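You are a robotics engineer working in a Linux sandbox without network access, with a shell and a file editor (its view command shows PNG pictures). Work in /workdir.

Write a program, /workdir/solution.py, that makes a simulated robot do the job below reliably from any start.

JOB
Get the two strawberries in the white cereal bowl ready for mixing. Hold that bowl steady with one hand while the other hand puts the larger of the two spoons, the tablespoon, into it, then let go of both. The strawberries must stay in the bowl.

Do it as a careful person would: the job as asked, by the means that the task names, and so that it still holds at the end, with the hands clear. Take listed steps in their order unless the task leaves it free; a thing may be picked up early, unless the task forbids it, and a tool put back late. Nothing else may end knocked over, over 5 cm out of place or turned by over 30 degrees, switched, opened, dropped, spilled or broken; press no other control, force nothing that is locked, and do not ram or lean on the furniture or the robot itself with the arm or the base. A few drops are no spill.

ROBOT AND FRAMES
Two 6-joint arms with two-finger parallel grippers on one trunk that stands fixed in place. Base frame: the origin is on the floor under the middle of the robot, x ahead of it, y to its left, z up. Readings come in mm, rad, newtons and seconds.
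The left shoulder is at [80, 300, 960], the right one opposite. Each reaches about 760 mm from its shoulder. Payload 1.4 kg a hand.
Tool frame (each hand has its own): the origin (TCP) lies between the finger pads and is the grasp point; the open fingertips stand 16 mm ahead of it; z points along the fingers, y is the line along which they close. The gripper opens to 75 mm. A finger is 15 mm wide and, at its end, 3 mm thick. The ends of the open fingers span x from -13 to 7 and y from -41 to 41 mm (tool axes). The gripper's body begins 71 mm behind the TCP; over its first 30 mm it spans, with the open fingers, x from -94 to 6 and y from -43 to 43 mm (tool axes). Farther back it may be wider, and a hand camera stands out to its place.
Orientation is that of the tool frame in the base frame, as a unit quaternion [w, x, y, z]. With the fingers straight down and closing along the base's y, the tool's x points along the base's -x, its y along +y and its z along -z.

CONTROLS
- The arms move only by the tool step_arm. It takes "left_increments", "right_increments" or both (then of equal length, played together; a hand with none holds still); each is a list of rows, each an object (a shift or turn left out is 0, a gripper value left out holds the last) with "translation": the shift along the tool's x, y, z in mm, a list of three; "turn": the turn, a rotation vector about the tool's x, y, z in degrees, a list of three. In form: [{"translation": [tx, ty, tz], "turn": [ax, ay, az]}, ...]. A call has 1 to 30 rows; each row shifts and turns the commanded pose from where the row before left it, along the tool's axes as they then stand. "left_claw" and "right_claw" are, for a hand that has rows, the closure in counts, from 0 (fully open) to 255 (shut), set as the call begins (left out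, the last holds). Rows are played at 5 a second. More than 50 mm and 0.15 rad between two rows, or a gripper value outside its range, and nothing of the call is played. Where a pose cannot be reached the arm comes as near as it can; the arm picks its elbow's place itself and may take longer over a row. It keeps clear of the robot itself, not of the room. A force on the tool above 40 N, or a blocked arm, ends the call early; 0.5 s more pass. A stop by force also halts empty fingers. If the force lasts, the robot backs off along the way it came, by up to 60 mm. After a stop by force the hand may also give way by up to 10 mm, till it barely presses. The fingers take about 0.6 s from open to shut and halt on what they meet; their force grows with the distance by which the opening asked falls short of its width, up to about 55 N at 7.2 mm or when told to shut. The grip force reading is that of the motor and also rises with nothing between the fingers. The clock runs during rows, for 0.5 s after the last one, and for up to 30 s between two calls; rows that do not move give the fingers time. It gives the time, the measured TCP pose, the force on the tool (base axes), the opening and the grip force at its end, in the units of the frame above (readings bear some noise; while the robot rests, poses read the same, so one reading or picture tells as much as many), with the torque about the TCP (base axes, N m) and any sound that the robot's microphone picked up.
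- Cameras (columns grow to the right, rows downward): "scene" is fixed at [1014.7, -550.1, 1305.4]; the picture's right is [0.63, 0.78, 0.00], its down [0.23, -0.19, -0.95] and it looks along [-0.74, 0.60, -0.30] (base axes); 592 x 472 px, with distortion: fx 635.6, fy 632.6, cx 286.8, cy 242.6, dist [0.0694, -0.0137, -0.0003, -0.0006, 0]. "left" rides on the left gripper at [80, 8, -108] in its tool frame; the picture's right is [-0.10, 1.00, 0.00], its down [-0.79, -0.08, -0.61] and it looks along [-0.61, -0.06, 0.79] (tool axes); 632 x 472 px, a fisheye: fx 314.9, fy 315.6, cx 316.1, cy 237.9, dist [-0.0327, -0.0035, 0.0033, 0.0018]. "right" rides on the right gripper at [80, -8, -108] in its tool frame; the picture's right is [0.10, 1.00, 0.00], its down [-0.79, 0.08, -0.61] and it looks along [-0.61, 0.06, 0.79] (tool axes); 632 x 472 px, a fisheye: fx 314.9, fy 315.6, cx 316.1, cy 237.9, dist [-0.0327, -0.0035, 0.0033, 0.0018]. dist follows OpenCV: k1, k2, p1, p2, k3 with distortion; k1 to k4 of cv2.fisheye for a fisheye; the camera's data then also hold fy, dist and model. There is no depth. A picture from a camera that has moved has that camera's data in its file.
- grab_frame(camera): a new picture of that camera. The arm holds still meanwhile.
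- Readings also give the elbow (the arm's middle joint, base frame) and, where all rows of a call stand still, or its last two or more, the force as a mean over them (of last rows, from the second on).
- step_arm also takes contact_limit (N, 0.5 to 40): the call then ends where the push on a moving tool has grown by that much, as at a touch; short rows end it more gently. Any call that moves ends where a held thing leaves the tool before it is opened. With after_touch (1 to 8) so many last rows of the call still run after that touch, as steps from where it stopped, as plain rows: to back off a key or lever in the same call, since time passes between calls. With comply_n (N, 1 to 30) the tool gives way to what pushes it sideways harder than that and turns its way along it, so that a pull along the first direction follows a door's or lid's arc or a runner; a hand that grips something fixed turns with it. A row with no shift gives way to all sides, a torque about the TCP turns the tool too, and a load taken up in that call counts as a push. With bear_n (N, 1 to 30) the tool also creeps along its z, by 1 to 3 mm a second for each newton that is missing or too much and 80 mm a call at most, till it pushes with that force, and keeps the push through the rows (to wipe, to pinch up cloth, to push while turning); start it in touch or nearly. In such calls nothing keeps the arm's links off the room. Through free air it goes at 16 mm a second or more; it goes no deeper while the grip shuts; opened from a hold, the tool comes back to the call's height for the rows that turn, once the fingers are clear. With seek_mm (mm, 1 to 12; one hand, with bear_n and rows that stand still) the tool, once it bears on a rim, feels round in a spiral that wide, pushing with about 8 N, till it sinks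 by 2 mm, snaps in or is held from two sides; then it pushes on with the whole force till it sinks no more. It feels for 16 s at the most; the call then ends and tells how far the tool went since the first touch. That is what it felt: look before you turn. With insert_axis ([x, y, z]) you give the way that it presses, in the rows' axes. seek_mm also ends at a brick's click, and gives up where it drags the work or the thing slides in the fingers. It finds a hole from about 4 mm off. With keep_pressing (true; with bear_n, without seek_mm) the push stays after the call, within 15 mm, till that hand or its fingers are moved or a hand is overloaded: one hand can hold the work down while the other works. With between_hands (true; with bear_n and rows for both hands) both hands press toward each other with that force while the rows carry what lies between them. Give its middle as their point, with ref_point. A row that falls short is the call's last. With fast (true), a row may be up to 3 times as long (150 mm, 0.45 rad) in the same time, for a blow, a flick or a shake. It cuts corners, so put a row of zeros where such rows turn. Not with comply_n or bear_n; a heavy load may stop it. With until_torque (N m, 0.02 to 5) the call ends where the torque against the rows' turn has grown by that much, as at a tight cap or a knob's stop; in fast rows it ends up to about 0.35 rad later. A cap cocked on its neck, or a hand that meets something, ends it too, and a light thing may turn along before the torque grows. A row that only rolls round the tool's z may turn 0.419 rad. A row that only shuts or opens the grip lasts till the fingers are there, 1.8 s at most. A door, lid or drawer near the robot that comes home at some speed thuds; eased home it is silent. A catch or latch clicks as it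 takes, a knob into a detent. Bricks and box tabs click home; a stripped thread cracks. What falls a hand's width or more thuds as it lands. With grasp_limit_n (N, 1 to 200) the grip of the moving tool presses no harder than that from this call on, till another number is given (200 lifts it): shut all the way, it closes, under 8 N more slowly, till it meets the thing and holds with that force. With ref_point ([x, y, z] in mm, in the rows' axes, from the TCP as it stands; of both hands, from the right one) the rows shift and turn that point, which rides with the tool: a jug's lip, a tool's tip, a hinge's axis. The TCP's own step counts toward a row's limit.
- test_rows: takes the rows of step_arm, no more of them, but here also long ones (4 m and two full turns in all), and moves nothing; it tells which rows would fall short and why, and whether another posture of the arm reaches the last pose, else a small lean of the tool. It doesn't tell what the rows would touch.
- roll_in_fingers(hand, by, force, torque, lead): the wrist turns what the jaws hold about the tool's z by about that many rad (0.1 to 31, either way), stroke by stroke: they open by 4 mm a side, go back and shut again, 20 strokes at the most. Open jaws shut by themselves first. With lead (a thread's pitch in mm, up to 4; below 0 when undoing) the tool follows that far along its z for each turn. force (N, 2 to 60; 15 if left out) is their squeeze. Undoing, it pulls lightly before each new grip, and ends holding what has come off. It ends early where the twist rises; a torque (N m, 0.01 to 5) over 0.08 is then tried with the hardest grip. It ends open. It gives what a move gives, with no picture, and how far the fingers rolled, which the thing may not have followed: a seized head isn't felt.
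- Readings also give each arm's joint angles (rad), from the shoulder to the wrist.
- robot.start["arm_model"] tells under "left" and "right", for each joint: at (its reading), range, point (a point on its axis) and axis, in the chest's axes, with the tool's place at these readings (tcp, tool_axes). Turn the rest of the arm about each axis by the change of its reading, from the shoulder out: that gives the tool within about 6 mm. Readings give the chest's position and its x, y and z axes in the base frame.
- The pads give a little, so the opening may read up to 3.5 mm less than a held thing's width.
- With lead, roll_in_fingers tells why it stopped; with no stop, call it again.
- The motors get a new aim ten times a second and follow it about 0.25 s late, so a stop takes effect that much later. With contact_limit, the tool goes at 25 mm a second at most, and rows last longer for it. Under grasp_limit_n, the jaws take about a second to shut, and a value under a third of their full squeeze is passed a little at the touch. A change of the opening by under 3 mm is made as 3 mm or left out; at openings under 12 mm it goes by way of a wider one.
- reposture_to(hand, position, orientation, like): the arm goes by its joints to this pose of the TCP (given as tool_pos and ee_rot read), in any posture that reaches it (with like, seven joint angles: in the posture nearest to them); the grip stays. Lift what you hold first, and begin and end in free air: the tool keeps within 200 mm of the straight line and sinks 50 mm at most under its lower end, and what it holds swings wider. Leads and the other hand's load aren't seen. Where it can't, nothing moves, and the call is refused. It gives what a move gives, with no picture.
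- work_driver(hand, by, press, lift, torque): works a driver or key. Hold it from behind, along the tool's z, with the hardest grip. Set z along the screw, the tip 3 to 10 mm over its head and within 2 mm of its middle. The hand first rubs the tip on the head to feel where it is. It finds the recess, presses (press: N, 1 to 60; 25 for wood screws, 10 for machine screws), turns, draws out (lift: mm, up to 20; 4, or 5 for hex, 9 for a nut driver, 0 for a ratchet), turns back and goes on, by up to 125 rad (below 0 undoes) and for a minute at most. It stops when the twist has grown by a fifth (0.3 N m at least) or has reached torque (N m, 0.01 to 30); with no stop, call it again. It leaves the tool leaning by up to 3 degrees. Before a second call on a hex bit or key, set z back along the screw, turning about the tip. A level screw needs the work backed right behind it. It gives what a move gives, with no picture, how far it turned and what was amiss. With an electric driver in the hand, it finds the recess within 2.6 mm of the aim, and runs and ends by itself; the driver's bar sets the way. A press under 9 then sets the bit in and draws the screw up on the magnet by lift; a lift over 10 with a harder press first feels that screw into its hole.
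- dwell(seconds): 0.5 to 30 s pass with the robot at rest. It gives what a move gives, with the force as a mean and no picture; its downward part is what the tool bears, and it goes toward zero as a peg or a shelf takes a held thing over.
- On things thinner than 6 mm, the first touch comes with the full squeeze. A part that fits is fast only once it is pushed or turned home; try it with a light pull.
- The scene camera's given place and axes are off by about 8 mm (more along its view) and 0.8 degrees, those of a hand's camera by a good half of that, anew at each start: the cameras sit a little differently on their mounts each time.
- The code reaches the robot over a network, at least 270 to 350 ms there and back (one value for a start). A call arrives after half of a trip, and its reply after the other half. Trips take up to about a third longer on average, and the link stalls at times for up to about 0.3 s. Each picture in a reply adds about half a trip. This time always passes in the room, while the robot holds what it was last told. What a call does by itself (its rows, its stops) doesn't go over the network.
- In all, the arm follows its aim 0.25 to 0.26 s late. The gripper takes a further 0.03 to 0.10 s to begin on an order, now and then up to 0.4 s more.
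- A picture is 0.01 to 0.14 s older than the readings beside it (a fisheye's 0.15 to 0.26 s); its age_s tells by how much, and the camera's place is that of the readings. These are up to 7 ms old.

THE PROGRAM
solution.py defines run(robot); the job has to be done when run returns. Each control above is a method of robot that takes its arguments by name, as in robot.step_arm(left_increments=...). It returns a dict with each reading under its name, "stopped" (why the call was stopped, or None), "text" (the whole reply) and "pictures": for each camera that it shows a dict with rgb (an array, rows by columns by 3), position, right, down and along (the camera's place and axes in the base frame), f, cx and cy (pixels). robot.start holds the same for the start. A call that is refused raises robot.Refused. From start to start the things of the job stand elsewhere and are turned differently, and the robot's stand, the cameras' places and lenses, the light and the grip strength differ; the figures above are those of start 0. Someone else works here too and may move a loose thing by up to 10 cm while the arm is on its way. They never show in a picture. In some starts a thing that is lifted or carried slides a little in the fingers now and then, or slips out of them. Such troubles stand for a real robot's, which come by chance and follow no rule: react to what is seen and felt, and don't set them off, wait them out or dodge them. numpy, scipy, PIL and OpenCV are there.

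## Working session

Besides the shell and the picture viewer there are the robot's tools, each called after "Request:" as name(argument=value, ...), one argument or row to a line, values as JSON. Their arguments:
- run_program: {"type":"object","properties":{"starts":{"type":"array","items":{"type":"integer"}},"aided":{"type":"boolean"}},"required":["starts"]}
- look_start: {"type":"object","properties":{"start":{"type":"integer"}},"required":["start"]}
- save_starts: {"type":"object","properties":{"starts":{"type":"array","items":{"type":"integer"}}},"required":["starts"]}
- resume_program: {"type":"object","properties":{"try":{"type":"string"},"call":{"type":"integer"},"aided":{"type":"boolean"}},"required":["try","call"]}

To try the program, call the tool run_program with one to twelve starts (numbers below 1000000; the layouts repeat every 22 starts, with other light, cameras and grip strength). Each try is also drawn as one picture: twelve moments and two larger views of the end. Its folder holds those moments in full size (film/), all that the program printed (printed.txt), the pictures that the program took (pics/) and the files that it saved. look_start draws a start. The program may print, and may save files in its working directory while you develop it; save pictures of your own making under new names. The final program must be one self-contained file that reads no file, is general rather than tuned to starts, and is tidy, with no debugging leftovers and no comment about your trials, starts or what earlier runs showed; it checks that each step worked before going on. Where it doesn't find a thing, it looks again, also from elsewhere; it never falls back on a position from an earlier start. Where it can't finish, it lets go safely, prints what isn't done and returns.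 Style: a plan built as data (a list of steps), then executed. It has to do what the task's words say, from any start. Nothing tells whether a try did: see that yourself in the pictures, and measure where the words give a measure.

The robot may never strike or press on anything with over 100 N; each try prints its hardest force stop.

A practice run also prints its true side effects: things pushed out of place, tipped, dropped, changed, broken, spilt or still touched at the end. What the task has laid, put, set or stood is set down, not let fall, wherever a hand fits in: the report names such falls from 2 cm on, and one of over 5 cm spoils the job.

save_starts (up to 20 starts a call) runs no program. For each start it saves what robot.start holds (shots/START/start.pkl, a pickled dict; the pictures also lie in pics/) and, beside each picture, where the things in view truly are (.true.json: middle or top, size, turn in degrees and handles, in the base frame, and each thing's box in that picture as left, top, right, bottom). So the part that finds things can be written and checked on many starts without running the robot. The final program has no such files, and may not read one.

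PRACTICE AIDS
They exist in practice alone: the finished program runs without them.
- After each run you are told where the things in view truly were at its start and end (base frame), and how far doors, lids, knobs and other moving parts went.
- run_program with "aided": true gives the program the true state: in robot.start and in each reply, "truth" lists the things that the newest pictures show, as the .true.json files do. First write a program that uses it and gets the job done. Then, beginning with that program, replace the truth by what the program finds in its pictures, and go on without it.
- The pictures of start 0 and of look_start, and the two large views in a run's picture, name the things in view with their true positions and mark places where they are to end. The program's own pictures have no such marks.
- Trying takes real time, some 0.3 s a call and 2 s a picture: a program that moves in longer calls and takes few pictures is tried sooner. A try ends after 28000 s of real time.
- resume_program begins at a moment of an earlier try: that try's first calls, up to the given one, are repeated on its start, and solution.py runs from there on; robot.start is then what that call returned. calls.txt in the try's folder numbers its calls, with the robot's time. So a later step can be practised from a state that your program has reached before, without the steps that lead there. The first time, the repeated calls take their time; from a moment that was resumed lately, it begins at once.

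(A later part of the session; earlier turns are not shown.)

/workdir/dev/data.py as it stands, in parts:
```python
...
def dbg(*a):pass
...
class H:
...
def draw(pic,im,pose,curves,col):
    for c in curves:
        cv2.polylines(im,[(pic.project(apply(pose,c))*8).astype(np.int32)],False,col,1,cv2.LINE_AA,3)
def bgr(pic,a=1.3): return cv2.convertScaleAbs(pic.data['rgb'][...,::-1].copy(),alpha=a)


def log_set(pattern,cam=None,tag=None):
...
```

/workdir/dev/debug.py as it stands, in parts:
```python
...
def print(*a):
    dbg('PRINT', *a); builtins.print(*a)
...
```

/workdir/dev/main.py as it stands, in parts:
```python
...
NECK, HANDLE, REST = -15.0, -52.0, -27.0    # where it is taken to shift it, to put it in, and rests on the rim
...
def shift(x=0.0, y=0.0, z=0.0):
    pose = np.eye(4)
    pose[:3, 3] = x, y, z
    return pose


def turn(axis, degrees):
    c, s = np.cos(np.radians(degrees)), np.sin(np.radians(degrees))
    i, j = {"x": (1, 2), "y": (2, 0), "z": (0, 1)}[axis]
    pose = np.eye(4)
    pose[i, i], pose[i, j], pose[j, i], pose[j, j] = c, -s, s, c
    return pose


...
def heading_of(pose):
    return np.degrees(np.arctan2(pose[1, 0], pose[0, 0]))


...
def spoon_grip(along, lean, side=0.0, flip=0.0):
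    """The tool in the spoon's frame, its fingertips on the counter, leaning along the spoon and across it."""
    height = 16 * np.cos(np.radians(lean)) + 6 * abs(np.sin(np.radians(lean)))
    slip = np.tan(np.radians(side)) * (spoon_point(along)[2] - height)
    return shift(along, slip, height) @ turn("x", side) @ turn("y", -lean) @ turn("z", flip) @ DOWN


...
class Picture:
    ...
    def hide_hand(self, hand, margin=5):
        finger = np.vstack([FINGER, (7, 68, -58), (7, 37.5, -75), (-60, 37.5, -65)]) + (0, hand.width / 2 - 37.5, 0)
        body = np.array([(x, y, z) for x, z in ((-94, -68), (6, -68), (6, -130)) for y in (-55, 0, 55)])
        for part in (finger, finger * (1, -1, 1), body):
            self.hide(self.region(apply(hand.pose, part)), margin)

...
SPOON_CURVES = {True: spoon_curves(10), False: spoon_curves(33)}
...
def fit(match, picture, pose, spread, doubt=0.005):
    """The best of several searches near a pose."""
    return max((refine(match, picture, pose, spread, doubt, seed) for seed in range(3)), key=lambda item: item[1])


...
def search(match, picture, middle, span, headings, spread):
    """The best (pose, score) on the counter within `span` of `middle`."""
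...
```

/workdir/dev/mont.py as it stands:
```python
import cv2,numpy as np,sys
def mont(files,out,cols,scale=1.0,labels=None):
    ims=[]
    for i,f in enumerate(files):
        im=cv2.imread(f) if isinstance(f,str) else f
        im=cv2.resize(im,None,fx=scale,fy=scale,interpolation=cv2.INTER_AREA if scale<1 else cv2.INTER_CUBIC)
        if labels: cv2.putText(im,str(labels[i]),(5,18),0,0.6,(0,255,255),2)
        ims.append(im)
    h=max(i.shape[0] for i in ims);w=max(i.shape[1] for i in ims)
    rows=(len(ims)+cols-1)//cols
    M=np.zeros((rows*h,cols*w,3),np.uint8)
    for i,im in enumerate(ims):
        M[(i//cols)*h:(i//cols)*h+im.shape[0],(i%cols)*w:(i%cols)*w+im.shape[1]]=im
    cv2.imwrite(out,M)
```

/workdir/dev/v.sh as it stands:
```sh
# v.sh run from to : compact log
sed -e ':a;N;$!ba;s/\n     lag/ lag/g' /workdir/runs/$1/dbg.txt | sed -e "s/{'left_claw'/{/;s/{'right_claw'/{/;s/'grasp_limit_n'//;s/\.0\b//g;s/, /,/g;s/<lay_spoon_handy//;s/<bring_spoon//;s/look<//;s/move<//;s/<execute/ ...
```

Request:
run_program(
  starts=[110,111,112,114,115,123,127,129],
  aided=true,
)

```text
start 110: the program ran to its end; ended at 426 s after 219 calls; force stops 0; side effects: none; picture: runs/012_start110/film.png
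truly, at the start (base frame, mm): tablespoon middle [513.0, 151.0, 910.0], turned -126.0 degrees; dessert bowl middle [600.0, -100.0, 934.0], turned -90.0 degrees; strawberry middle [582.0, -107.0, 921.0], turned -62.0 degrees; strawberry middle [616.0, -86.0, 921.0], turned -79.0 degrees; right island cupboard door middle [529.0, -179.0, 511.0], turned to 0.0 degrees (shut 0.0, open 108.0); left island cupboard door middle [529.0, 179.0, 511.0], turned to 0.0 degrees (shut 0.0, open 108.0); top utensil unit drawer middle [728.0, -582.0, 780.0], slid to 0.0 (shut 0.0, open 475.0)
truly, at the end (base frame, mm): tablespoon middle [575.0, -44.0, 958.0], turned -57.0 degrees; dessert bowl middle [608.0, -98.0, 934.0], turned -99.0 degrees; strawberry middle [596.0, -116.0, 921.0], turned -71.0 degrees; strawberry middle [624.0, -86.0, 921.0], turned -90.0 degrees; strawberry top middle [928.0, 290.0, 907.0], turned -90.0 degrees; strawberry top middle [941.0, 265.0, 907.0], turned -84.0 degrees; strawberry top middle [953.0, 300.0, 906.0], turned -34.0 degrees; strawberry middle [940.0, 445.0, 914.0], turned -74.0 degrees; strawberry clamshell middle [945.0, 421.0, 918.0], turned -81.0 degrees; strawberry middle [954.0, 400.0, 915.0], turned -106.0 degrees; strawberry top middle [963.0, 330.0, 911.0], turned -90.0 degrees; clamshell lid middle [965.0, 296.0, 913.0], turned to 180.0 degrees (shut 0.0, open 180.0); strawberry top middle [971.0, 279.0, 911.0], turned -111.0 degrees; strawberry slice middle [904.0, 9.0, 959.0], turned -82.0 degrees; glass bowl middle [907.0, 4.0, 943.0], turned -90.0 degrees; cutting board middle [900.0, 0.0, 909.0], turned -90.0 degrees
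truly, parts that move: right island cupboard door turns from 0 (shut) to 108 (open) degrees: 0 at the start, 0 to 0 on the way, 0 at the end; left island cupboard door turns from 0 (shut) to 108 (open) degrees: 0 at the start, 0 to 0 on the way, 0 at the end; top utensil unit drawer slides from 0 (shut) to 475 (open) mm: 0 at the start, 0 to 0 on the way, 0 at the end; clamshell lid turns from 0 (shut) to 180 (open) degrees: 180 at the start, 180 to 180 on the way, 180 at the end; top cutlery unit drawer slides from 0 (shut) to 475 (open) mm: 0 at the start, 0 to 0 on the way, 0 at the end
Could not lay the tablespoon in the bowl: the left arm stopped: it fell short.
Could not confirm what is in the bowl: it does not show the tablespoon.
Could not move the left hand aside: the left arm stopped: it fell short.
Could not find the tablespoon: the tablespoon is not to be seen.
Could not find the tablespoon: the tablespoon is not to be seen.
Could not find the tablespoon: the tablespoon is not to be seen.
Could not find the tablespoon: the tablespoon is not to be seen.
Not done: find the tablespoon; lay the tablespoon handy; hold the bowl; bring the tablespoon over the bowl; lay the tablespoon in the bowl; let go of the tablespoon; let go of the bowl

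start 111: the program ran to its end; ended at 140 s after 72 calls; force stops 0; side effects: none; picture: runs/012_start111/film.png
truly, at the start (base frame, mm): tablespoon middle [532.0, 95.0, 910.0], turned -137.0 degrees; dessert bowl middle [500.0, -150.0, 934.0], turned -90.0 degrees; strawberry middle [482.0, -157.0, 921.0], turned -62.0 degrees; right island cupboard door middle [429.0, -229.0, 511.0], turned to 0.0 degrees (shut 0.0, open 108.0); left island cupboard door middle [429.0, 129.0, 511.0], turned to 0.0 degrees (shut 0.0, open 108.0)
truly, at the end (base frame, mm): tablespoon middle [479.0, -112.0, 954.0], turned -58.0 degrees; dessert bowl middle [500.0, -151.0, 934.0], turned -91.0 degrees; strawberry middle [480.0, -157.0, 921.0], turned -66.0 degrees; strawberry middle [516.0, -137.0, 921.0], turned -87.0 degrees; strawberry slice middle [772.0, -86.0, 964.0], turned -121.0 degrees; strawberry slice middle [804.0, -41.0, 959.0], turned -82.0 degrees; glass bowl middle [807.0, -46.0, 943.0], turned -90.0 degrees; cutting board middle [800.0, -50.0, 909.0], turned -90.0 degrees; strawberry slice middle [807.0, -18.0, 956.0], turned 110.0 degrees; strawberry slice middle [835.0, -48.0, 970.0], turned -155.0 degrees; teaspoon middle [715.0, -450.0, 907.0], turned -15.0 degrees; strawberry slice middle [844.0, -34.0, 960.0], turned 86.0 degrees
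truly, parts that move: right island cupboard door turns from 0 (shut) to 108 (open) degrees: 0 at the start, 0 to 0 on the way, 0 at the end; left island cupboard door turns from 0 (shut) to 108 (open) degrees: 0 at the start, 0 to 0 on the way, 0 at the end; clamshell lid turns from 0 (shut) to 180 (open) degrees: 180 at the start, 180 to 180 on the way, 180 at the end; top cutlery unit drawer slides from 0 (shut) to 475 (open) mm: 0 at the start, 0 to 0 on the way, 0 at the end
Done: the tablespoon is in the bowl with the strawberries.

start 112: the program ran to its end; ended at 161 s after 82 calls; force stops 0; side effects: none; picture: runs/012_start112/film.png
truly, at the start (base frame, mm): tablespoon middle [468.0, 227.0, 910.0], turned -129.0 degrees; dessert bowl middle [500.0, -100.0, 934.0], turned -90.0 degrees; strawberry middle [482.0, -107.0, 921.0], turned -62.0 degrees; right island cupboard door middle [429.0, -179.0, 511.0], turned to 0.0 degrees (shut 0.0, open 108.0); left island cupboard door middle [429.0, 179.0, 511.0], turned to 0.0 degrees (shut 0.0, open 108.0)
truly, at the end (base frame, mm): tablespoon middle [482.0, -62.0, 954.0], turned -59.0 degrees; dessert bowl middle [500.0, -101.0, 934.0], turned -92.0 degrees; strawberry middle [483.0, -107.0, 921.0], turned -81.0 degrees; strawberry middle [517.0, -87.0, 921.0], turned -92.0 degrees; strawberry slice middle [772.0, -36.0, 964.0], turned -121.0 degrees; strawberry slice middle [766.0, 7.0, 958.0], turned 0.0 degrees; strawberry slice middle [776.0, -16.0, 956.0], turned 68.0 degrees; strawberry slice middle [796.0, -30.0, 958.0], turned 11.0 degrees; strawberry slice middle [777.0, 23.0, 956.0], turned 157.0 degrees; strawberry slice middle [791.0, 4.0, 954.0], turned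 -1.0 degrees; strawberry slice middle [804.0, 9.0, 959.0], turned -82.0 degrees; strawberry slice middle [816.0, -28.0, 955.0], turned -32.0 degrees; glass bowl middle [807.0, 4.0, 943.0], turned -90.0 degrees; cutting board middle [800.0, 0.0, 909.0], turned -90.0 degrees; strawberry slice middle [822.0, -5.0, 960.0], turned 126.0 degrees; strawberry slice middle [807.0, 32.0, 956.0], turned 110.0 degrees
truly, parts that move: right island cupboard door turns from 0 (shut) to 108 (open) degrees: 0 at the start, 0 to 0 on the way, 0 at the end; left island cupboard door turns from 0 (shut) to 108 (open) degrees: 0 at the start, 0 to 0 on the way, 0 at the end; clamshell lid turns from 0 (shut) to 180 (open) degrees: 180 at the start, 180 to 180 on the way, 180 at the end
Could not lay the tablespoon handy: the tablespoon is no longer where it lay.
Done: the tablespoon is in the bowl with the strawberries.

start 114: the program ran to its end; ended at 134 s after 72 calls; force stops 0; side effects: none; picture: runs/012_start114/film.png
truly, at the start (base frame, mm): tablespoon middle [518.0, 73.0, 910.0], turned 39.0 degrees; dessert bowl middle [500.0, -100.0, 934.0], turned -90.0 degrees; strawberry middle [482.0, -107.0, 921.0], turned -62.0 degrees; right island cupboard door middle [429.0, -179.0, 511.0], turned to 0.0 degrees (shut 0.0, open 108.0); left island cupboard door middle [429.0, 179.0, 511.0], turned to 0.0 degrees (shut 0.0, open 108.0)
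truly, at the end (base frame, mm): tablespoon middle [479.0, -61.0, 954.0], turned -62.0 degrees; dessert bowl middle [501.0, -101.0, 934.0], turned -92.0 degrees; strawberry middle [481.0, -104.0, 921.0], turned -56.0 degrees; strawberry middle [516.0, -86.0, 921.0], turned -81.0 degrees; strawberry slice middle [772.0, -36.0, 964.0], turned -121.0 degrees; strawberry slice middle [766.0, 7.0, 958.0], turned 0.0 degrees; strawberry slice middle [777.0, 23.0, 956.0], turned 157.0 degrees; strawberry slice middle [804.0, 9.0, 959.0], turned -82.0 degrees; glass bowl middle [807.0, 4.0, 943.0], turned -90.0 degrees; cutting board middle [800.0, 0.0, 909.0], turned -90.0 degrees; strawberry slice middle [822.0, -5.0, 960.0], turned 126.0 degrees; strawberry slice middle [807.0, 32.0, 956.0], turned 110.0 degrees; strawberry slice middle [835.0, 2.0, 970.0], turned -155.0 degrees; strawberry slice middle [837.0, 19.0, 955.0], turned 4.0 degrees; teaspoon middle [715.0, -400.0, 907.0], turned -15.0 degrees; strawberry slice middle [844.0, 16.0, 960.0], turned 86.0 degrees
truly, parts that move: right island cupboard door turns from 0 (shut) to 108 (open) degrees: 0 at the start, 0 to 0 on the way, 0 at the end; left island cupboard door turns from 0 (shut) to 108 (open) degrees: 0 at the start, 0 to 0 on the way, 0 at the end; clamshell lid turns from 0 (shut) to 180 (open) degrees: 180 at the start, 180 to 180 on the way, 180 at the end; top cutlery unit drawer slides from 0 (shut) to 475 (open) mm: 0 at the start, 0 to 0 on the way, 0 at the end
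Done: the tablespoon is in the bowl with the strawberries.

start 115: the program ran to its end; ended at 98 s after 53 calls; force stops 0; side effects: none; picture: runs/012_start115/film.png
truly, at the start (base frame, mm): tablespoon middle [494.0, 200.0, 910.0], turned -16.0 degrees; dessert bowl middle [500.0, -50.0, 934.0], turned -90.0 degrees; strawberry middle [482.0, -57.0, 921.0], turned -62.0 degrees; strawberry middle [516.0, -36.0, 921.0], turned -79.0 degrees; left island cupboard door middle [429.0, 229.0, 511.0], turned to 0.0 degrees (shut 0.0, open 108.0); right island cupboard door middle [429.0, -129.0, 511.0], turned to 0.0 degrees (shut 0.0, open 108.0)
truly, at the end (base frame, mm): tablespoon middle [481.0, -12.0, 954.0], turned -61.0 degrees; dessert bowl middle [503.0, -52.0, 934.0], turned -94.0 degrees; strawberry middle [483.0, -61.0, 921.0], turned -83.0 degrees; strawberry middle [517.0, -38.0, 921.0], turned -82.0 degrees; strawberry slice middle [772.0, 14.0, 964.0], turned -121.0 degrees; strawberry slice middle [804.0, 59.0, 959.0], turned -82.0 degrees; glass bowl middle [807.0, 54.0, 943.0], turned -90.0 degrees; cutting board middle [800.0, 50.0, 909.0], turned -90.0 degrees; strawberry slice middle [822.0, 45.0, 960.0], turned 126.0 degrees; strawberry slice middle [807.0, 82.0, 956.0], turned 110.0 degrees; strawberry slice middle [835.0, 52.0, 970.0], turned -155.0 degrees; teaspoon middle [715.0, -350.0, 907.0], turned -15.0 degrees; strawberry slice middle [837.0, 69.0, 955.0], turned 4.0 degrees; strawberry slice middle [844.0, 66.0, 960.0], turned 86.0 degrees
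truly, parts that move: left island cupboard door turns from 0 (shut) to 108 (open) degrees: 0 at the start, 0 to 0 on the way, 0 at the end; right island cupboard door turns from 0 (shut) to 108 (open) degrees: 0 at the start, 0 to 0 on the way, 0 at the end; clamshell lid turns from 0 (shut) to 180 (open) degrees: 180 at the start, 180 to 180 on the way, 180 at the end
Done: the tablespoon is in the bowl with the strawberries.

start 123: the program ran to its end; ended at 140 s after 76 calls; force stops 0; side effects: none; picture: runs/012_start123/film.png
truly, at the start (base frame, mm): tablespoon middle [482.0, 137.0, 910.0], turned 54.0 degrees; dessert bowl middle [500.0, -50.0, 934.0], turned -90.0 degrees; strawberry middle [482.0, -57.0, 921.0], turned -62.0 degrees; left island cupboard door middle [429.0, 229.0, 511.0], turned to 0.0 degrees (shut 0.0, open 108.0); right island cupboard door middle [429.0, -129.0, 511.0], turned to 0.0 degrees (shut 0.0, open 108.0); top utensil unit drawer middle [628.0, -532.0, 780.0], slid to 0.0 (shut 0.0, open 475.0); teaspoon middle [715.0, -350.0, 907.0], turned -15.0 degrees
truly, at the end (base frame, mm): tablespoon middle [484.0, -10.0, 954.0], turned -63.0 degrees; dessert bowl middle [501.0, -50.0, 934.0], turned -93.0 degrees; strawberry middle [484.0, -55.0, 921.0], turned -72.0 degrees; strawberry middle [517.0, -37.0, 921.0], turned -81.0 degrees; strawberry slice middle [772.0, 14.0, 964.0], turned -121.0 degrees; strawberry slice middle [766.0, 57.0, 958.0], turned 0.0 degrees; strawberry slice middle [776.0, 34.0, 956.0], turned 68.0 degrees; strawberry slice middle [796.0, 20.0, 958.0], turned 11.0 degrees; strawberry slice middle [777.0, 73.0, 956.0], turned 157.0 degrees; strawberry slice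 middle [803.0, 19.0, 942.0], turned -104.0 degrees; strawberry slice middle [804.0, 59.0, 959.0], turned -82.0 degrees; strawberry slice middle [816.0, 22.0, 955.0], turned -32.0 degrees; strawberry slice middle [790.0, 88.0, 950.0], turned -47.0 degrees; glass bowl middle [807.0, 54.0, 943.0], turned -90.0 degrees; cutting board middle [800.0, 50.0, 909.0], turned -90.0 degrees; strawberry slice middle [822.0, 45.0, 960.0], turned 126.0 degrees
truly, parts that move: left island cupboard door turns from 0 (shut) to 108 (open) degrees: 0 at the start, 0 to 0 on the way, 0 at the end; right island cupboard door turns from 0 (shut) to 108 (open) degrees: 0 at the start, 0 to 0 on the way, 0 at the end; top utensil unit drawer slides from 0 (shut) to 475 (open) mm: 0 at the start, 0 to 0 on the way, 0 at the end; clamshell lid turns from 0 (shut) to 180 (open) degrees: 180 at the start, 180 to 180 on the way, 180 at the end
Done: the tablespoon is in the bowl with the strawberries.

start 127: the program ran to its end; ended at 278 s after 141 calls; force stops 0; side effects: none; picture: runs/012_start127/film.png
truly, at the start (base frame, mm): tablespoon middle [433.0, 124.0, 910.0], turned -88.0 degrees; dessert bowl middle [500.0, -150.0, 934.0], turned -90.0 degrees; strawberry middle [482.0, -157.0, 921.0], turned -62.0 degrees; right island cupboard door middle [429.0, -229.0, 511.0], turned to 0.0 degrees (shut 0.0, open 108.0); left island cupboard door middle [429.0, 129.0, 511.0], turned to 0.0 degrees (shut 0.0, open 108.0); top cutlery unit drawer middle [628.0, 532.0, 780.0], slid to 0.0 (shut 0.0, open 475.0)
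truly, at the end (base frame, mm): tablespoon middle [477.0, -117.0, 956.0], turned -50.0 degrees; dessert bowl middle [505.0, -156.0, 934.0], turned -99.0 degrees; strawberry middle [496.0, -176.0, 921.0], turned -74.0 degrees; strawberry middle [521.0, -143.0, 921.0], turned -92.0 degrees; strawberry slice middle [772.0, -86.0, 964.0], turned -121.0 degrees; strawberry slice middle [766.0, -43.0, 958.0], turned 0.0 degrees; strawberry slice middle [776.0, -66.0, 956.0], turned 68.0 degrees; strawberry slice middle [796.0, -80.0, 958.0], turned 11.0 degrees; strawberry slice middle [777.0, -27.0, 956.0], turned 157.0 degrees; strawberry slice middle [791.0, -46.0, 954.0], turned -1.0 degrees; strawberry slice middle [804.0, -41.0, 959.0], turned -82.0 degrees; strawberry slice middle [816.0, -78.0, 955.0], turned -32.0 degrees; glass bowl middle [807.0, -46.0, 943.0], turned -90.0 degrees; cutting board middle [800.0, -50.0, 909.0], turned -90.0 degrees; strawberry slice middle [822.0, -55.0, 960.0], turned 126.0 degrees; strawberry slice middle [807.0, -18.0, 956.0], turned 110.0 degrees
truly, parts that move: right island cupboard door turns from 0 (shut) to 108 (open) degrees: 0 at the start, 0 to 0 on the way, 0 at the end; left island cupboard door turns from 0 (shut) to 108 (open) degrees: 0 at the start, 0 to 0 on the way, 0 at the end; top cutlery unit drawer slides from 0 (shut) to 475 (open) mm: 0 at the start, 0 to 0 on the way, 0 at the end
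Could not bring the tablespoon over the bowl: the left arm stopped: stopped in row 6 (left hand): the held thing left the tool; the commanded pose is now the measured one.
Could not confirm what is in the bowl: it does not show the tablespoon.
Could not lay the tablespoon in the bowl: the left arm stopped: it fell short.
Could not confirm what is in the bowl: it does not show the tablespoon.
Done: the tablespoon is in the bowl with the strawberries.

start 129: the program ran to its end; ended at 329 s after 174 calls; force stops 0; side effects: none; picture: runs/012_start129/film.png
truly, at the start (base frame, mm): tablespoon middle [550.0, 121.0, 910.0], turned 101.0 degrees; dessert bowl middle [600.0, -200.0, 934.0], turned -90.0 degrees; strawberry middle [582.0, -207.0, 921.0], turned -62.0 degrees; strawberry middle [616.0, -186.0, 921.0], turned -79.0 degrees; top cutlery unit drawer middle [728.0, 482.0, 780.0], slid to 0.0 (shut 0.0, open 475.0); right island cupboard door middle [529.0, -279.0, 511.0], turned to 0.0 degrees (shut 0.0, open 108.0)
truly, at the end (base frame, mm): tablespoon middle [582.0, -170.0, 955.0], turned -51.0 degrees; dessert bowl middle [607.0, -204.0, 934.0], turned -101.0 degrees; strawberry middle [597.0, -223.0, 921.0], turned -106.0 degrees; strawberry middle [625.0, -193.0, 921.0], turned -95.0 degrees; strawberry slice middle [872.0, -136.0, 964.0], turned -121.0 degrees; glass bowl middle [907.0, -96.0, 943.0], turned -90.0 degrees; cutting board middle [900.0, -100.0, 909.0], turned -90.0 degrees; strawberry slice middle [907.0, -68.0, 956.0], turned 110.0 degrees; strawberry slice middle [935.0, -98.0, 970.0], turned -155.0 degrees; teaspoon middle [815.0, -500.0, 907.0], turned -15.0 degrees
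truly, parts that move: top cutlery unit drawer slides from 0 (shut) to 475 (open) mm: 0 at the start, 0 to 0 on the way, 0 at the end; right island cupboard door turns from 0 (shut) to 108 (open) degrees: 0 at the start, 0 to 0 on the way, 0 at the end; clamshell lid turns from 0 (shut) to 180 (open) degrees: 180 at the start, 180 to 180 on the way, 180 at the end; left island cupboard door turns from 0 (shut) to 108 (open) degrees: 0 at the start, 0 to 0 on the way, 0 at the end; second cutlery unit drawer slides from 0 (shut) to 475 (open) mm: 0 at the start, 0 to 0 on the way, 0 at the end
Could not lay the tablespoon handy: the tablespoon is no longer where it lay.
Could not lay the tablespoon handy: the left arm stopped: stopped in row 4 (left hand): the held thing left the tool; the commanded pose is now the measured one.
Could not bring the tablespoon over the bowl: the left arm stopped: stopped in row 4 (left hand): the held thing left the tool; the commanded pose is now the measured one.
Could not confirm what is in the bowl: it does not show the tablespoon.
Done: the tablespoon is in the bowl with the strawberries.
```

```bash
cd /workdir/dev && python sumry.py 012; for r in 110 127; do echo == $r; bash v.sh 012_start$r | grep -v lies | grep -B11 "fell short" | cut -c1-150; done
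```

```text
110 L0 S0.46 shift (-29,5,10,0) -40 88.36 0.3 s0.38T s0.38T w10.4 t8 S0.44 way (63,-57,20) s0.37T s0.51F w11.5 t4 c0.28 c0.18 ! it fell short. ck0.62/681.7 in0.1 ck0.64/575.26 in0.12 ck0.62/768.54 in0.19 ck0.64/613.93 in0.14 ! it does not show the tables S0.41 shift (-15,20,0,0) -10 32.43 0 s0.38T s0.4T w7.8 t8 S0.43 way (66,-62,20) s0.38T s0.58F w11.8 t4 c0.21 c0.2 c0.14 ! it fell short. S0.05 S0.05 S0.05 S0.07 S0.19 S0.23 S0.09 ! the tablespoon is not to be S0.04 S0.06 S0.04 S0.07 S0.18 S0.23 S0.1 ! the tablespoon is not to be S0.04 S0.04 S0.04 S0.06 S0.22 S0.27 S0.15 ! the tablespoon is not to be S0.04 S0.04 S0.05 S0.07 S0.23 S0.25 S0.14 ! the tablespoon is not to be ! find the tablespoon; lay th END rel (-33,54) z958 t16 bowl moved (8,2) y-99.0
111 L1 S0.32 shift (-15,-5,10,0) -40 98.16 0.3 s0.46T s0.47T w7.6 t7 S0.48 way (51,-57,20) s0.44T s0.47F w14.0 t3 c0.33 c0.36 c0.37 ck0.57/314.51 in0.48 DONE END rel (-21,39) z954 t20 bowl moved (0,-1) y-91.0
112 L2 S0.57 shift (-29,-10,0,180) 50 -177.95 0 s-0.01T ! the tablespoon is no longer S0.43 S0.47 shift (-15,-25,0,180) -90 43.14 0 s0.36T s0.34T w10.2 t0 S0.48 way (45,-57,20) s0.47T s0.56F w12.6 t4 c0.37 c0.41 c0.43 ck0.53/380.39 in0.4 DONE END rel (-18,39) z954 t19 bowl moved (0,-1) y-92.0
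114 L4 S0.54 shift (-15,25,-10,0) -10 -50.3 0 s0.44T s0.35T w6.8 t11 S0.48 way (45,-62,20) s0.44T s0.63F w12.7 t2 c0.35 c0.38 c0.31 ck0.63/186.93 in0.32 DONE END rel (-22,40) z954 t21 bowl moved (1,-1) y-92.0
115 L5 S0.45 way (42,-62,20) s0.48T s0.53F w13.0 t4 c0.3 c0.37 c0.34 ck0.49/217.52 in0.37 DONE END rel (-22,40) z954 t20 bowl moved (3,-2) y-94.0
123 L13 S0.56 shift (-15,5,-5,0) -10 -65.54 0 s0.42T s0.42T w7.8 t3 S0.51 way (42,-62,20) s0.47T s0.66F w12.9 t2 c0.4 c0.38 c0.35 ck0.41/201.99 in0.49 DONE END rel (-17,40) z954 t19 bowl moved (1,0) y-93.0
127 L17 S0.53 way (45,-62,14) s0.4T s0.52F w12.5 t4 ! the held thing left the too ck0.63/1058.31 in0.06 ck0.6/961.9 in0.1 ck0.68/1211.15 in0.05 ck0.58/971.66 in0.09 ! it does not show the tables S0.57 way (45,-57,14) s0.5T s0.49F w12.8 t3 c0.22 c0.16 ! it fell short. ck0.62/1167.31 in0.06 ck0.61/1063.33 in0.11 ck0.7/1349.43 in0.09 ck0.56/1120.03 in0.08 ! it does not show the tables S0.62 way (45,-47,14) s0.51T s0.55F w12.6 t4 c0.34 c0.4 c0.42 ck0.6/341.22 in0.43 DONE END rel (-28,39) z956 t16 bowl moved (5,-6) y-99.0
129 L19 S0.48 shift (-15,-30,0,0) 90 -8.94 0 s0.07T ! the tablespoon is no longer S0.46 S0.46 shift (-15,5,-10,0) 40 -61.33 0 s0.45T s0.46T w8.6 t0 ! the held thing left the too S0.44 shift (-15,-15,0,0) 90 -13.86 0 s0.52T s0.38T w8.1 t3 S0.44 shift (-15,15,-5,0) -40 -129.38 0 s0.46T s0.4T w8.1 t2 S0.5 way (72,-47,20) s0.49T s0.51F w15.0 t4 ! the held thing left the too ck0.64/746.16 in0.09 ck0.6/819.12 in0.12 ck0.6/922.18 in0.08 ck0.56/833.45 in0.13 ! it does not show the tables S0.46 way (72,-57,17) s0.49T s0.51F w15.0 t4 c0.34 c0.31 c0.32 ck0.59/286.29 in0.47 DONE END rel (-25,34) z955 t17 bowl moved (7,-4) y-101.0
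== 110
  c51 pic 16 left take_spoon | spoon [537,234,910] y-42 t4 |  bowl [602,-99,934] y-92 t1
  c52 t96 l n4 [500.7,264.6,940.2] F [1.2,-1.1,-2.9] w 11.5   carry  lag [-3.98,-1.34,-10.41]
  c53 pic 17 left carry | spoon [527,238,926] y-42 t6 |  bowl [602,-99,934] y-92 t1
  c54 t103 l n26 [551.9,-16.2,1012.8] F [-5.4,3,-1.4] w 11.5   carry  lag [-2.66,1.97,0.7]
  c55 pic 18 left carry | spoon [575,-39,994] y-57 t4 |  bowl [602,-99,934] y-92 t1
  c56 pic 19 right sight_carried<lay_spoon_in | spoon [575,-39,994] y-57 t4 |  bowl [602,-99,934] y-92 t1
sight_carried [578.54,-59.33,1008.02] [-1.3,-1.04,8.07] [0.01,-5.3,0.28] 0.28
  c57 t108 l n14 [556.5,-19.1,1002.1] F [-1.4,0.8,-0.2] w 11.5   lay_spoon_in  lag [-2.5,1.41,5.14]
  c58 pic 20 right sight_carried<lay_spoon_in | spoon [561,-44,971] y-58 t22 |  bowl [603,-99,934] y-93 t1
sight_carried [586.63,-68.79,994.45] [8.04,-0.85,16.61] [-0.02,-3.2,-0.49] 0.18
  c59 t110 l n4 [556.5,-18.2,999.8] F [-2.3,2.2,-0.2] w 11.5   lay_spoon_in 
PRINT Could not lay the tablespoon in the bowl: the left arm stopped: it fell short.
--
  c131 t245 l n3 [564.5,-14.1,985.5] F [-1.2,1.9,0.1] w 11.8   feel_down<lay_spoon_in  lag [0.85,-4,15.47]
  c132 t246 l n3 [565.4,-16.6,982.6] F [5.1,-2.2,3.1] w 11.8   feel_down<lay_spoon_in  lag [1.75,-6.5,17.57]
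  c133 t248 l n3 [563.8,-17.6,981.6] F [5.8,-2.1,4.4] w 11.8   feel_down<lay_spoon_in  lag [0.15,-7.5,21.57]
  c134 pic 44 right sight_carried<lay_spoon_in | spoon [577,-44,959] y-60 t15 |  bowl [608,-98,935] y-99 t1
sight_carried [595.82,-66.96,973.28] [4.5,1.36,3.98] [-0,-4.91,1.56] 0.14
  c135 pic 45 scene scene<lay_spoon_in | spoon [577,-44,959] y-60 t15 |  bowl [608,-98,935] y-99 t1
  c136 t251 l n4 [559.9,-15.3,977.7] F [-0.3,0.5,1.1] w 45.9  {: 99,: 200} fingers<release_spoon  lag [-3.75,-5.2,17.67]
  c137 t253 l n5 [553.8,-7.6,1014.8] F [2.6,-1.8,0.5] w 45.9   rise<release_spoon  lag [-9.85,2.5,-0.23]
  c138 t255 r n4 [557.2,-149.6,970.8] F [0,0.3,0.5] w 45.9  {: 99,: 200} fingers<release_bowl  lag [-1.46,3.05,2.57]
  c139 t257 r n7 [535,-145.9,1000.9] F [1.3,-0.1,-1.8] w 45.9   release_bowl  lag [0.54,-0.99,-10.39]
  c140 t261 l n15 [462.9,301,994.3] F [1.1,-0.9,-0.7] w 74.7  {: 0} travel<point_at<clear_view 
PRINT Could not move the left hand aside: the left arm stopped: it fell short.
== 127
  c72 pic 24 left take_spoon | spoon [423,87,910] y-73 t3 |  bowl [506,-156,934] y-99 t0
  c73 t143 l n4 [412.8,126.8,944.9] F [-1.1,0.4,-2.7] w 12.8   carry  lag [-1.87,1.43,-8.66]
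  c74 pic 25 left carry | spoon [427,86,928] y-73 t4 |  bowl [506,-156,934] y-99 t0
  c75 t148 l n20 [454.6,-71.9,1014.6] F [-4.8,4.2,-3.2] w 12.8   carry  lag [-0.1,3.04,-0.45]
  c76 pic 26 left carry | spoon [483,-103,992] y-57 t2 |  bowl [505,-156,934] y-99 t0
  c77 pic 27 right sight_carried<lay_spoon_in | spoon [483,-103,992] y-57 t2 |  bowl [505,-156,934] y-99 t0
sight_carried [485.79,-115.7,1007.98] [1.71,2.56,8.93] [-0,-4.83,0.62] 0.22
  c78 t153 l n11 [450.8,-74.8,993.9] F [-2,3.1,0.3] w 12.8   lay_spoon_in  lag [-1.9,3.6,5.4]
  c79 pic 28 right sight_carried<lay_spoon_in | spoon [472,-98,961] y-57 t16 |  bowl [505,-155,934] y-98 t0
sight_carried [482.68,-112.22,979.32] [-2.35,3.96,5.64] [-0,-0.78,1.13] 0.16
  c80 t156 l n4 [451.2,-75.1,991.6] F [-1,1.8,0.8] w 12.8   lay_spoon_in 
PRINT Could not lay the tablespoon in the bowl: the left arm stopped: it fell short.
```

```bash
cd /workdir/dev && cat > t_car.py <<'E'
from data import *
from mont import *
import data,sys,re,time
def cases(pattern):
    for d in sorted(glob.glob('/workdir/runs/'+pattern)):
        if not os.path.exists(d+'/dbg.txt'): continue
        L=open(d+'/dbg.txt').read().split('\n');lean=rim=None;info={}
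        for l in L:
            if l.startswith('way '): lean=eval(l[4:])[0];k=0
            if l.startswith('sight_bowl'): rim=np.array(eval(l.split('rim ')[1]))
            m=re.search(r'pic (\d+) right look<sight_carried',l)
            if m: info[int(m[1])]=(lean,rim,k);k+=1
        for name,p,T in log_set(d.split('/')[-1],('right',),'sight_carried'):
            if 'tablespoon' not in T or T['tablespoon']['tilt']>60: continue
            lean,rim,k=info[int(name.split(':')[1])]
            p.hide_hand(H(p.L,p.w[0]),3)
            t=T['tablespoon'];b=T['dessert bowl']['centre']
            true=shift(*(np.array(t['centre'])-(b[0],b[1],968)+rim))@turn('z',t['yaw'])@turn('y',t['tilt']-4+(0))@shift(z=-10)
            yield name,k,p,p.L@np.linalg.inv(spoon_grip(HANDLE,lean)),true,rim
if __name__=='__main__':
    ims=[];lab=[]
    for name,k,p,reck,true,rim in cases(sys.argv[1]):
        pose,s=fit(outline_match,p,reck,(8,6,8,0,5,3),0.01)
        p2,s2=fit(outline_match,p,true,(4,4,4,0,3,2),0.01)
        G=turn('z',-heading_of(true))[:3,:3]
        print(name,k,'reck',(G@(reck-true)[:3,3]).round(0),'fit',(G@(pose-true)[:3,3]).round(0),round(s,2),'| from true',(G@(p2-true)[:3,3]).round(0),round(s2,2))
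        if np.linalg.norm((pose-true)[:3,3])>16:
            im=bgr(p);draw(p,im,pose,SPOON_CURVES[False][:4],(0,0,255));draw(p,im,p2,SPOON_CURVES[False][:4],(0,255,0));ims.append(im[0:330,290:632]);lab.append(name[4:])
    if ims: mont(ims[:10],'m0.png',5,1,lab)
E
python t_car.py '012_*'
```

```text
012_start110:19 0 reck [ 16. -11.  11.] fit [18. -9. 13.] 0.19 | from true [-0.  0. -2.] 0.27
012_start110:20 1 reck [20.  7.  6.] fit [ 8.  7. -8.] 0.26 | from true [-0.  1. -3.] 0.26
012_start110:42 0 reck [ 15. -11.   9.] fit [16. -8. 14.] 0.2 | from true [-1. -2. -2.] 0.23
012_start110:43 1 reck [19.  4.  6.] fit [ 4.  5. -6.] 0.24 | from true [-1. -1. -3.] 0.24
012_start110:44 2 reck [14. -2. -3.] fit [13.  3. -9.] 0.21 | from true [ 0.  0. -3.] 0.25
012_start111:19 0 reck [ 6. -5.  9.] fit [-0. -3. -2.] 0.33 | from true [-2. -0. -3.] 0.35
012_start111:20 1 reck [ 6. -6.  9.] fit [-2. -5. -0.] 0.36 | from true [-2. -2. -2.] 0.36
012_start111:21 2 reck [ 6. -6.  9.] fit [-3. -8.  5.] 0.38 | from true [-1. -2. -2.] 0.37
012_start112:24 0 reck [ 18. -13.  14.] fit [-2. -9.  0.] 0.37 | from true [ 0. -0. -4.] 0.38
012_start112:25 1 reck [ 22. -13.   9.] fit [12. -9. -3.] 0.21 | from true [-1. -4. -1.] 0.4
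012_start112:26 2 reck [ 20. -11.   7.] fit [-1. -8.  2.] 0.42 | from true [ 0. -3. -1.] 0.42
012_start114:19 0 reck [ 14. -18.   9.] fit [ 1. -9.  4.] 0.35 | from true [2. 0. 1.] 0.38
012_start114:20 1 reck [20. -8.  7.] fit [-1. -8.  6.] 0.41 | from true [ 1. -2.  0.] 0.39
012_start114:21 2 reck [ 19. -13.   5.] fit [-1. -8.  7.] 0.37 | from true [-1. -3.  3.] 0.36
012_start115:13 0 reck [11. -4. 11.] fit [ 0. -2. -3.] 0.3 | from true [-0.  1. -4.] 0.3
012_start115:14 1 reck [13. -0. 12.] fit [-1. -3. -2.] 0.37 | from true [-1. -1. -2.] 0.36
012_start115:15 2 reck [ 9. -5.  4.] fit [-0. -6. -0.] 0.37 | from true [ 1. -0. -4.] 0.34
012_start123:19 0 reck [ 13. -13.   0.] fit [ 5. -5.  3.] 0.4 | from true [4. 0. 1.] 0.4
012_start123:20 1 reck [ 15. -12.  -4.] fit [ 1. -6.  4.] 0.3 | from true [-1.  2. -1.] 0.35
012_start123:21 2 reck [ 14. -13.  -7.] fit [-1. -8.  5.] 0.32 | from true [-1.  2.  0.] 0.34
012_start127:27 0 reck [ 7. -9. 22.] fit [ 9. -6. 31.] 0.22 | from true [-1.  5. -2.] 0.34
012_start127:28 1 reck [14. -7. 19.] fit [-3. -5.  6.] 0.39 | from true [-2.  1.  1.] 0.38
012_start127:44 0 reck [  6. -12.  20.] fit [-3. -7.  4.] 0.34 | from true [-1. -0. -0.] 0.36
012_start127:45 1 reck [  8. -13.  17.] fit [-3. -7.  4.] 0.39 | from true [-1. -1. -1.] 0.4
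012_start127:46 2 reck [  9. -14.  18.] fit [-3. -7.  5.] 0.41 | from true [-1. -2. -1.] 0.4
012_start129:49 0 reck [-8.  5. -8.] fit [ 1.  5. -4.] 0.34 | from true [ 0.  2. -4.] 0.33
012_start129:50 1 reck [-10.   4.  -5.] fit [-5.  3. -3.] 0.31 | from true [-5.  1. -2.] 0.31
012_start129:51 2 reck [-10.   3.  -5.] fit [-7. -1. -1.] 0.3 | from true [-3.  1. -3.] 0.3
```

View /workdir/dev/m0.png

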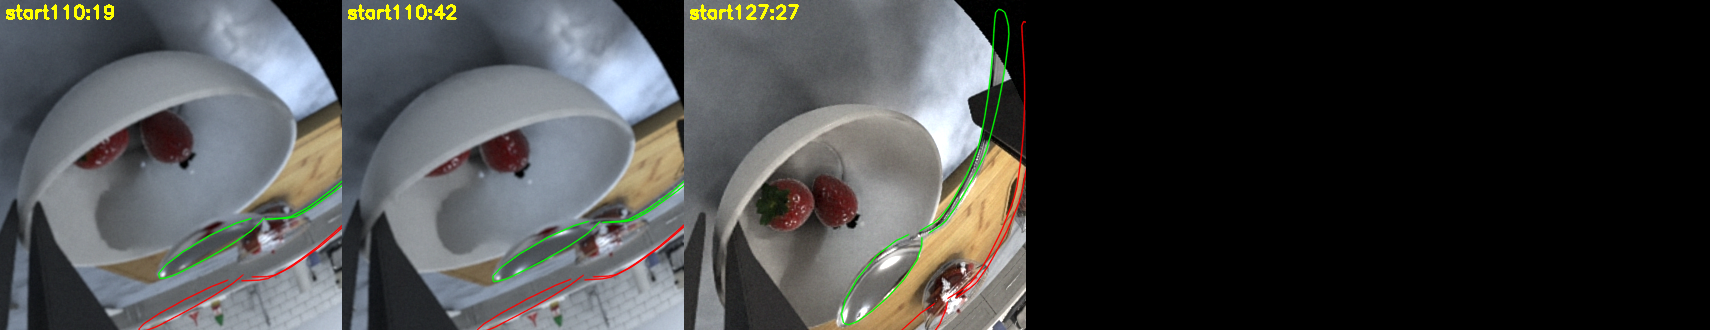

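```bash
cd /workdir/dev && for r in 127 129; do echo == $r; bash v.sh 012_start$r | grep -v lies | grep -B6 -A7 "PRINT.*held thing" | grep -v "PRINT\|ease_up\|^touch" | cut -c1-140; done; bash v.sh 012_start129 | grep "pic.*find_spoon" | cut -c1-110; bash v.sh 012_start127 | grep "pic.*find_spoon" | cut -c1-110
```

```text
== 127
  c29 t59 l n8 [431.3,162.9,921.2] F [-2.8,0.8,0.3] w 12.5  {: 255,: 200} fingers  lag [-1.14,0.74,-2.97]
  c30 pic 10 left take_spoon | spoon [433,124,910] y-88 t4 |  bowl [502,-151,934] y-93 t0
  c31 t61 l n4 [438.1,163.4,949.9] F [-3,-0.9,-1.8] w 12.5   carry  lag [-1.29,0.72,-3.66]
  c32 pic 11 left carry | spoon [439,123,939] y-88 t4 |  bowl [502,-151,934] y-93 t0
  c33 t64 l n21 [392.7,70.4,951.9] F [1.6,-0.4,0.9] w 0 stopped in row 6 (left hand): the held thing left the tool; the commanded pose is no
  c34 t66 l n4 [392.9,70.6,951.6] F [0,0.8,0.7] w 46.3  {: 99,: 200} fingers<release_spoon<let_go_safely  lag [0.2,0.2,-0.3]
  c35 t68 l n5 [392.7,69.6,1002.1] F [0.5,0,-2.2] w 46.3   rise<release_spoon  lag [0,-0.8,-7.9]
  c36 t70 r n4 [452.6,-202.2,966.2] F [-0.2,0.1,-0.9] w 45.8  {: 99,: 200} fingers<release_bowl<let_go_safely  lag [-0.04,1.57,1.63]
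  c37 t72 r n7 [446.3,-207.8,1012.4] F [-2.8,1.5,-1.9] w 45.8   release_bowl<let_go_safely  lag [-1.09,3.07,-1.38]
  c38 t76 l n14 [388.2,250.7,1044.2] F [-2.9,0.2,-1.4] w 75  {: 0} travel<point_at<clear_view  lag [-0.54,-1.5,-0.69]
  c39 t79 r n14 [446.9,-172.8,1073.9] F [8.8,2.9,5.4] w 74.8  {: 0} travel<point_at<check_bowl  lag [0.59,0.36,-2.05]
  c40 pic 12 right check_bowl | spoon [424,87,910] y-73 t4 |  bowl [502,-151,934] y-93 t0
== 129
  c30 t65 l n8 [535.7,180.3,923] F [-5.4,0.6,0] w 8.6  {: 255,: 200} fingers  lag [-0.67,1.44,1.11]
  c31 pic 12 left take_spoon | spoon [532,194,911] y102 t0 |  bowl [600,-200,934] y-90 t0
  c32 t68 l n4 [534.1,193.9,935] F [0,0.2,0.2] w 0 stopped in row 4 (left hand): the held thing left the tool; the commanded pose is now the
  c33 t70 l n4 [534.1,193.8,935] F [-0.1,0,-0.1] w 45.5  {: 99,: 200} fingers<release_spoon<let_go_safely  lag [0,-0.1,0]
  c34 t72 l n6 [536.6,193.6,1005.5] F [1.2,-0.5,-0.9] w 45.5   rise<release_spoon  lag [2.5,-0.3,-4.5]
  c35 pic 13 scene scene<bowl_hints<find_bowl | spoon [533,194,910] y103 t4 |  bowl [600,-200,934] y-90 t0
scene bowl [596.83,-197.35,900] 0.72
  c36 t74 r n2 [523.3,-212.5,1070.9] F [-3.3,-1.5,-3.1] w 75  {: 0} travel<point_at<locate  lag [0.14,-1.06,1]
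  c37 pic 14 right locate<find_bowl | spoon [533,194,910] y103 t4 |  bowl [600,-200,934] y-90 t0
see_bowl [604.23,-197.97,903.51] 0.64 875.55
--
  c109 t210 l n8 [481.2,253.3,905.4] F [0.4,0.1,-1.2] w 15  {: 255,: 200} fingers  lag [-1.63,-0.17,-4.17]
  c110 pic 33 left take_spoon | spoon [523,218,910] y-38 t4 |  bowl [605,-200,935] y-95 t2
  c111 t212 l n4 [481.4,253.8,943.5] F [0.4,-0.8,-2.9] w 0 stopped in row 4 (left hand): the held thing left the tool; the commanded pose is
  c112 t214 l n4 [481.3,253.3,943.3] F [0,-0.2,0.7] w 46.2  {: 99,: 200} fingers<release_spoon<let_go_safely  lag [-0.1,-0.5,-0.2]
  c113 t216 l n6 [479.2,253.4,1004.1] F [0.2,-0.5,-1.9] w 46.2   rise<release_spoon  lag [-2.2,-0.4,-5.9]
  c114 t218 r n4 [556,-251.5,972.9] F [1.7,0.6,1.7] w 45.5  {: 99,: 200} fingers<release_bowl<let_go_safely  lag [1.64,4.93,5.01]
  c115 t220 r n7 [537.6,-252.5,1010.6] F [-0.7,0.2,-2.6] w 45.5   release_bowl<let_go_safely  lag [1.96,3.4,-3.65]
  c116 t225 l n19 [463.7,206,1042] F [-5.7,2.3,-3.4] w 75  {: 0} travel<point_at<clear_view  lag [-0.67,1.59,1.05]
  c117 t228 r n11 [522.1,-220.9,1063.3] F [5.4,0.3,3.7] w 74.6  {: 0} travel<point_at<check_bowl  lag [0.06,0.86,0.43]
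  c118 pic 34 right check_bowl | spoon [516,223,910] y-39 t4 |  bowl [604,-200,934] y-95 t0
  c8 pic 3 scene scene<spoon_hints<locate<find_spoon | spoon [550,121,910] y101 t4 |  bowl [600,-200,934] y-90
  c10 pic 4 left locate<find_spoon | spoon [550,121,910] y101 t4 |  bowl [600,-200,934] y-90 t0
  c18 pic 8 left locate<find_spoon | spoon [532,194,910] y101 t4 |  bowl [600,-200,934] y-90 t0
  c20 pic 9 left locate<find_spoon | spoon [532,194,910] y101 t4 |  bowl [600,-200,934] y-90 t0
  c39 pic 15 left locate<find_spoon | spoon [533,194,910] y103 t4 |  bowl [600,-200,934] y-90 t0
  c65 pic 21 left locate<find_spoon | spoon [483,216,910] y90 t4 |  bowl [600,-200,934] y-90 t0
  c88 pic 27 left locate<find_spoon | spoon [525,221,910] y-40 t4 |  bowl [600,-200,934] y-90 t0
  c129 pic 40 left locate<find_spoon | spoon [516,223,910] y-39 t4 |  bowl [604,-200,934] y-95 t0
  c8 pic 3 scene scene<spoon_hints<locate<find_spoon | spoon [433,124,910] y-88 t4 |  bowl [500,-150,934] y-90
  c10 pic 4 left locate<find_spoon | spoon [433,124,910] y-88 t4 |  bowl [500,-150,934] y-90 t0
  c51 pic 18 left locate<find_spoon | spoon [424,87,910] y-73 t4 |  bowl [502,-151,934] y-93 t0
  c101 pic 35 left locate<find_spoon | spoon [426,88,910] y-73 t4 |  bowl [505,-155,934] y-97 t0
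```

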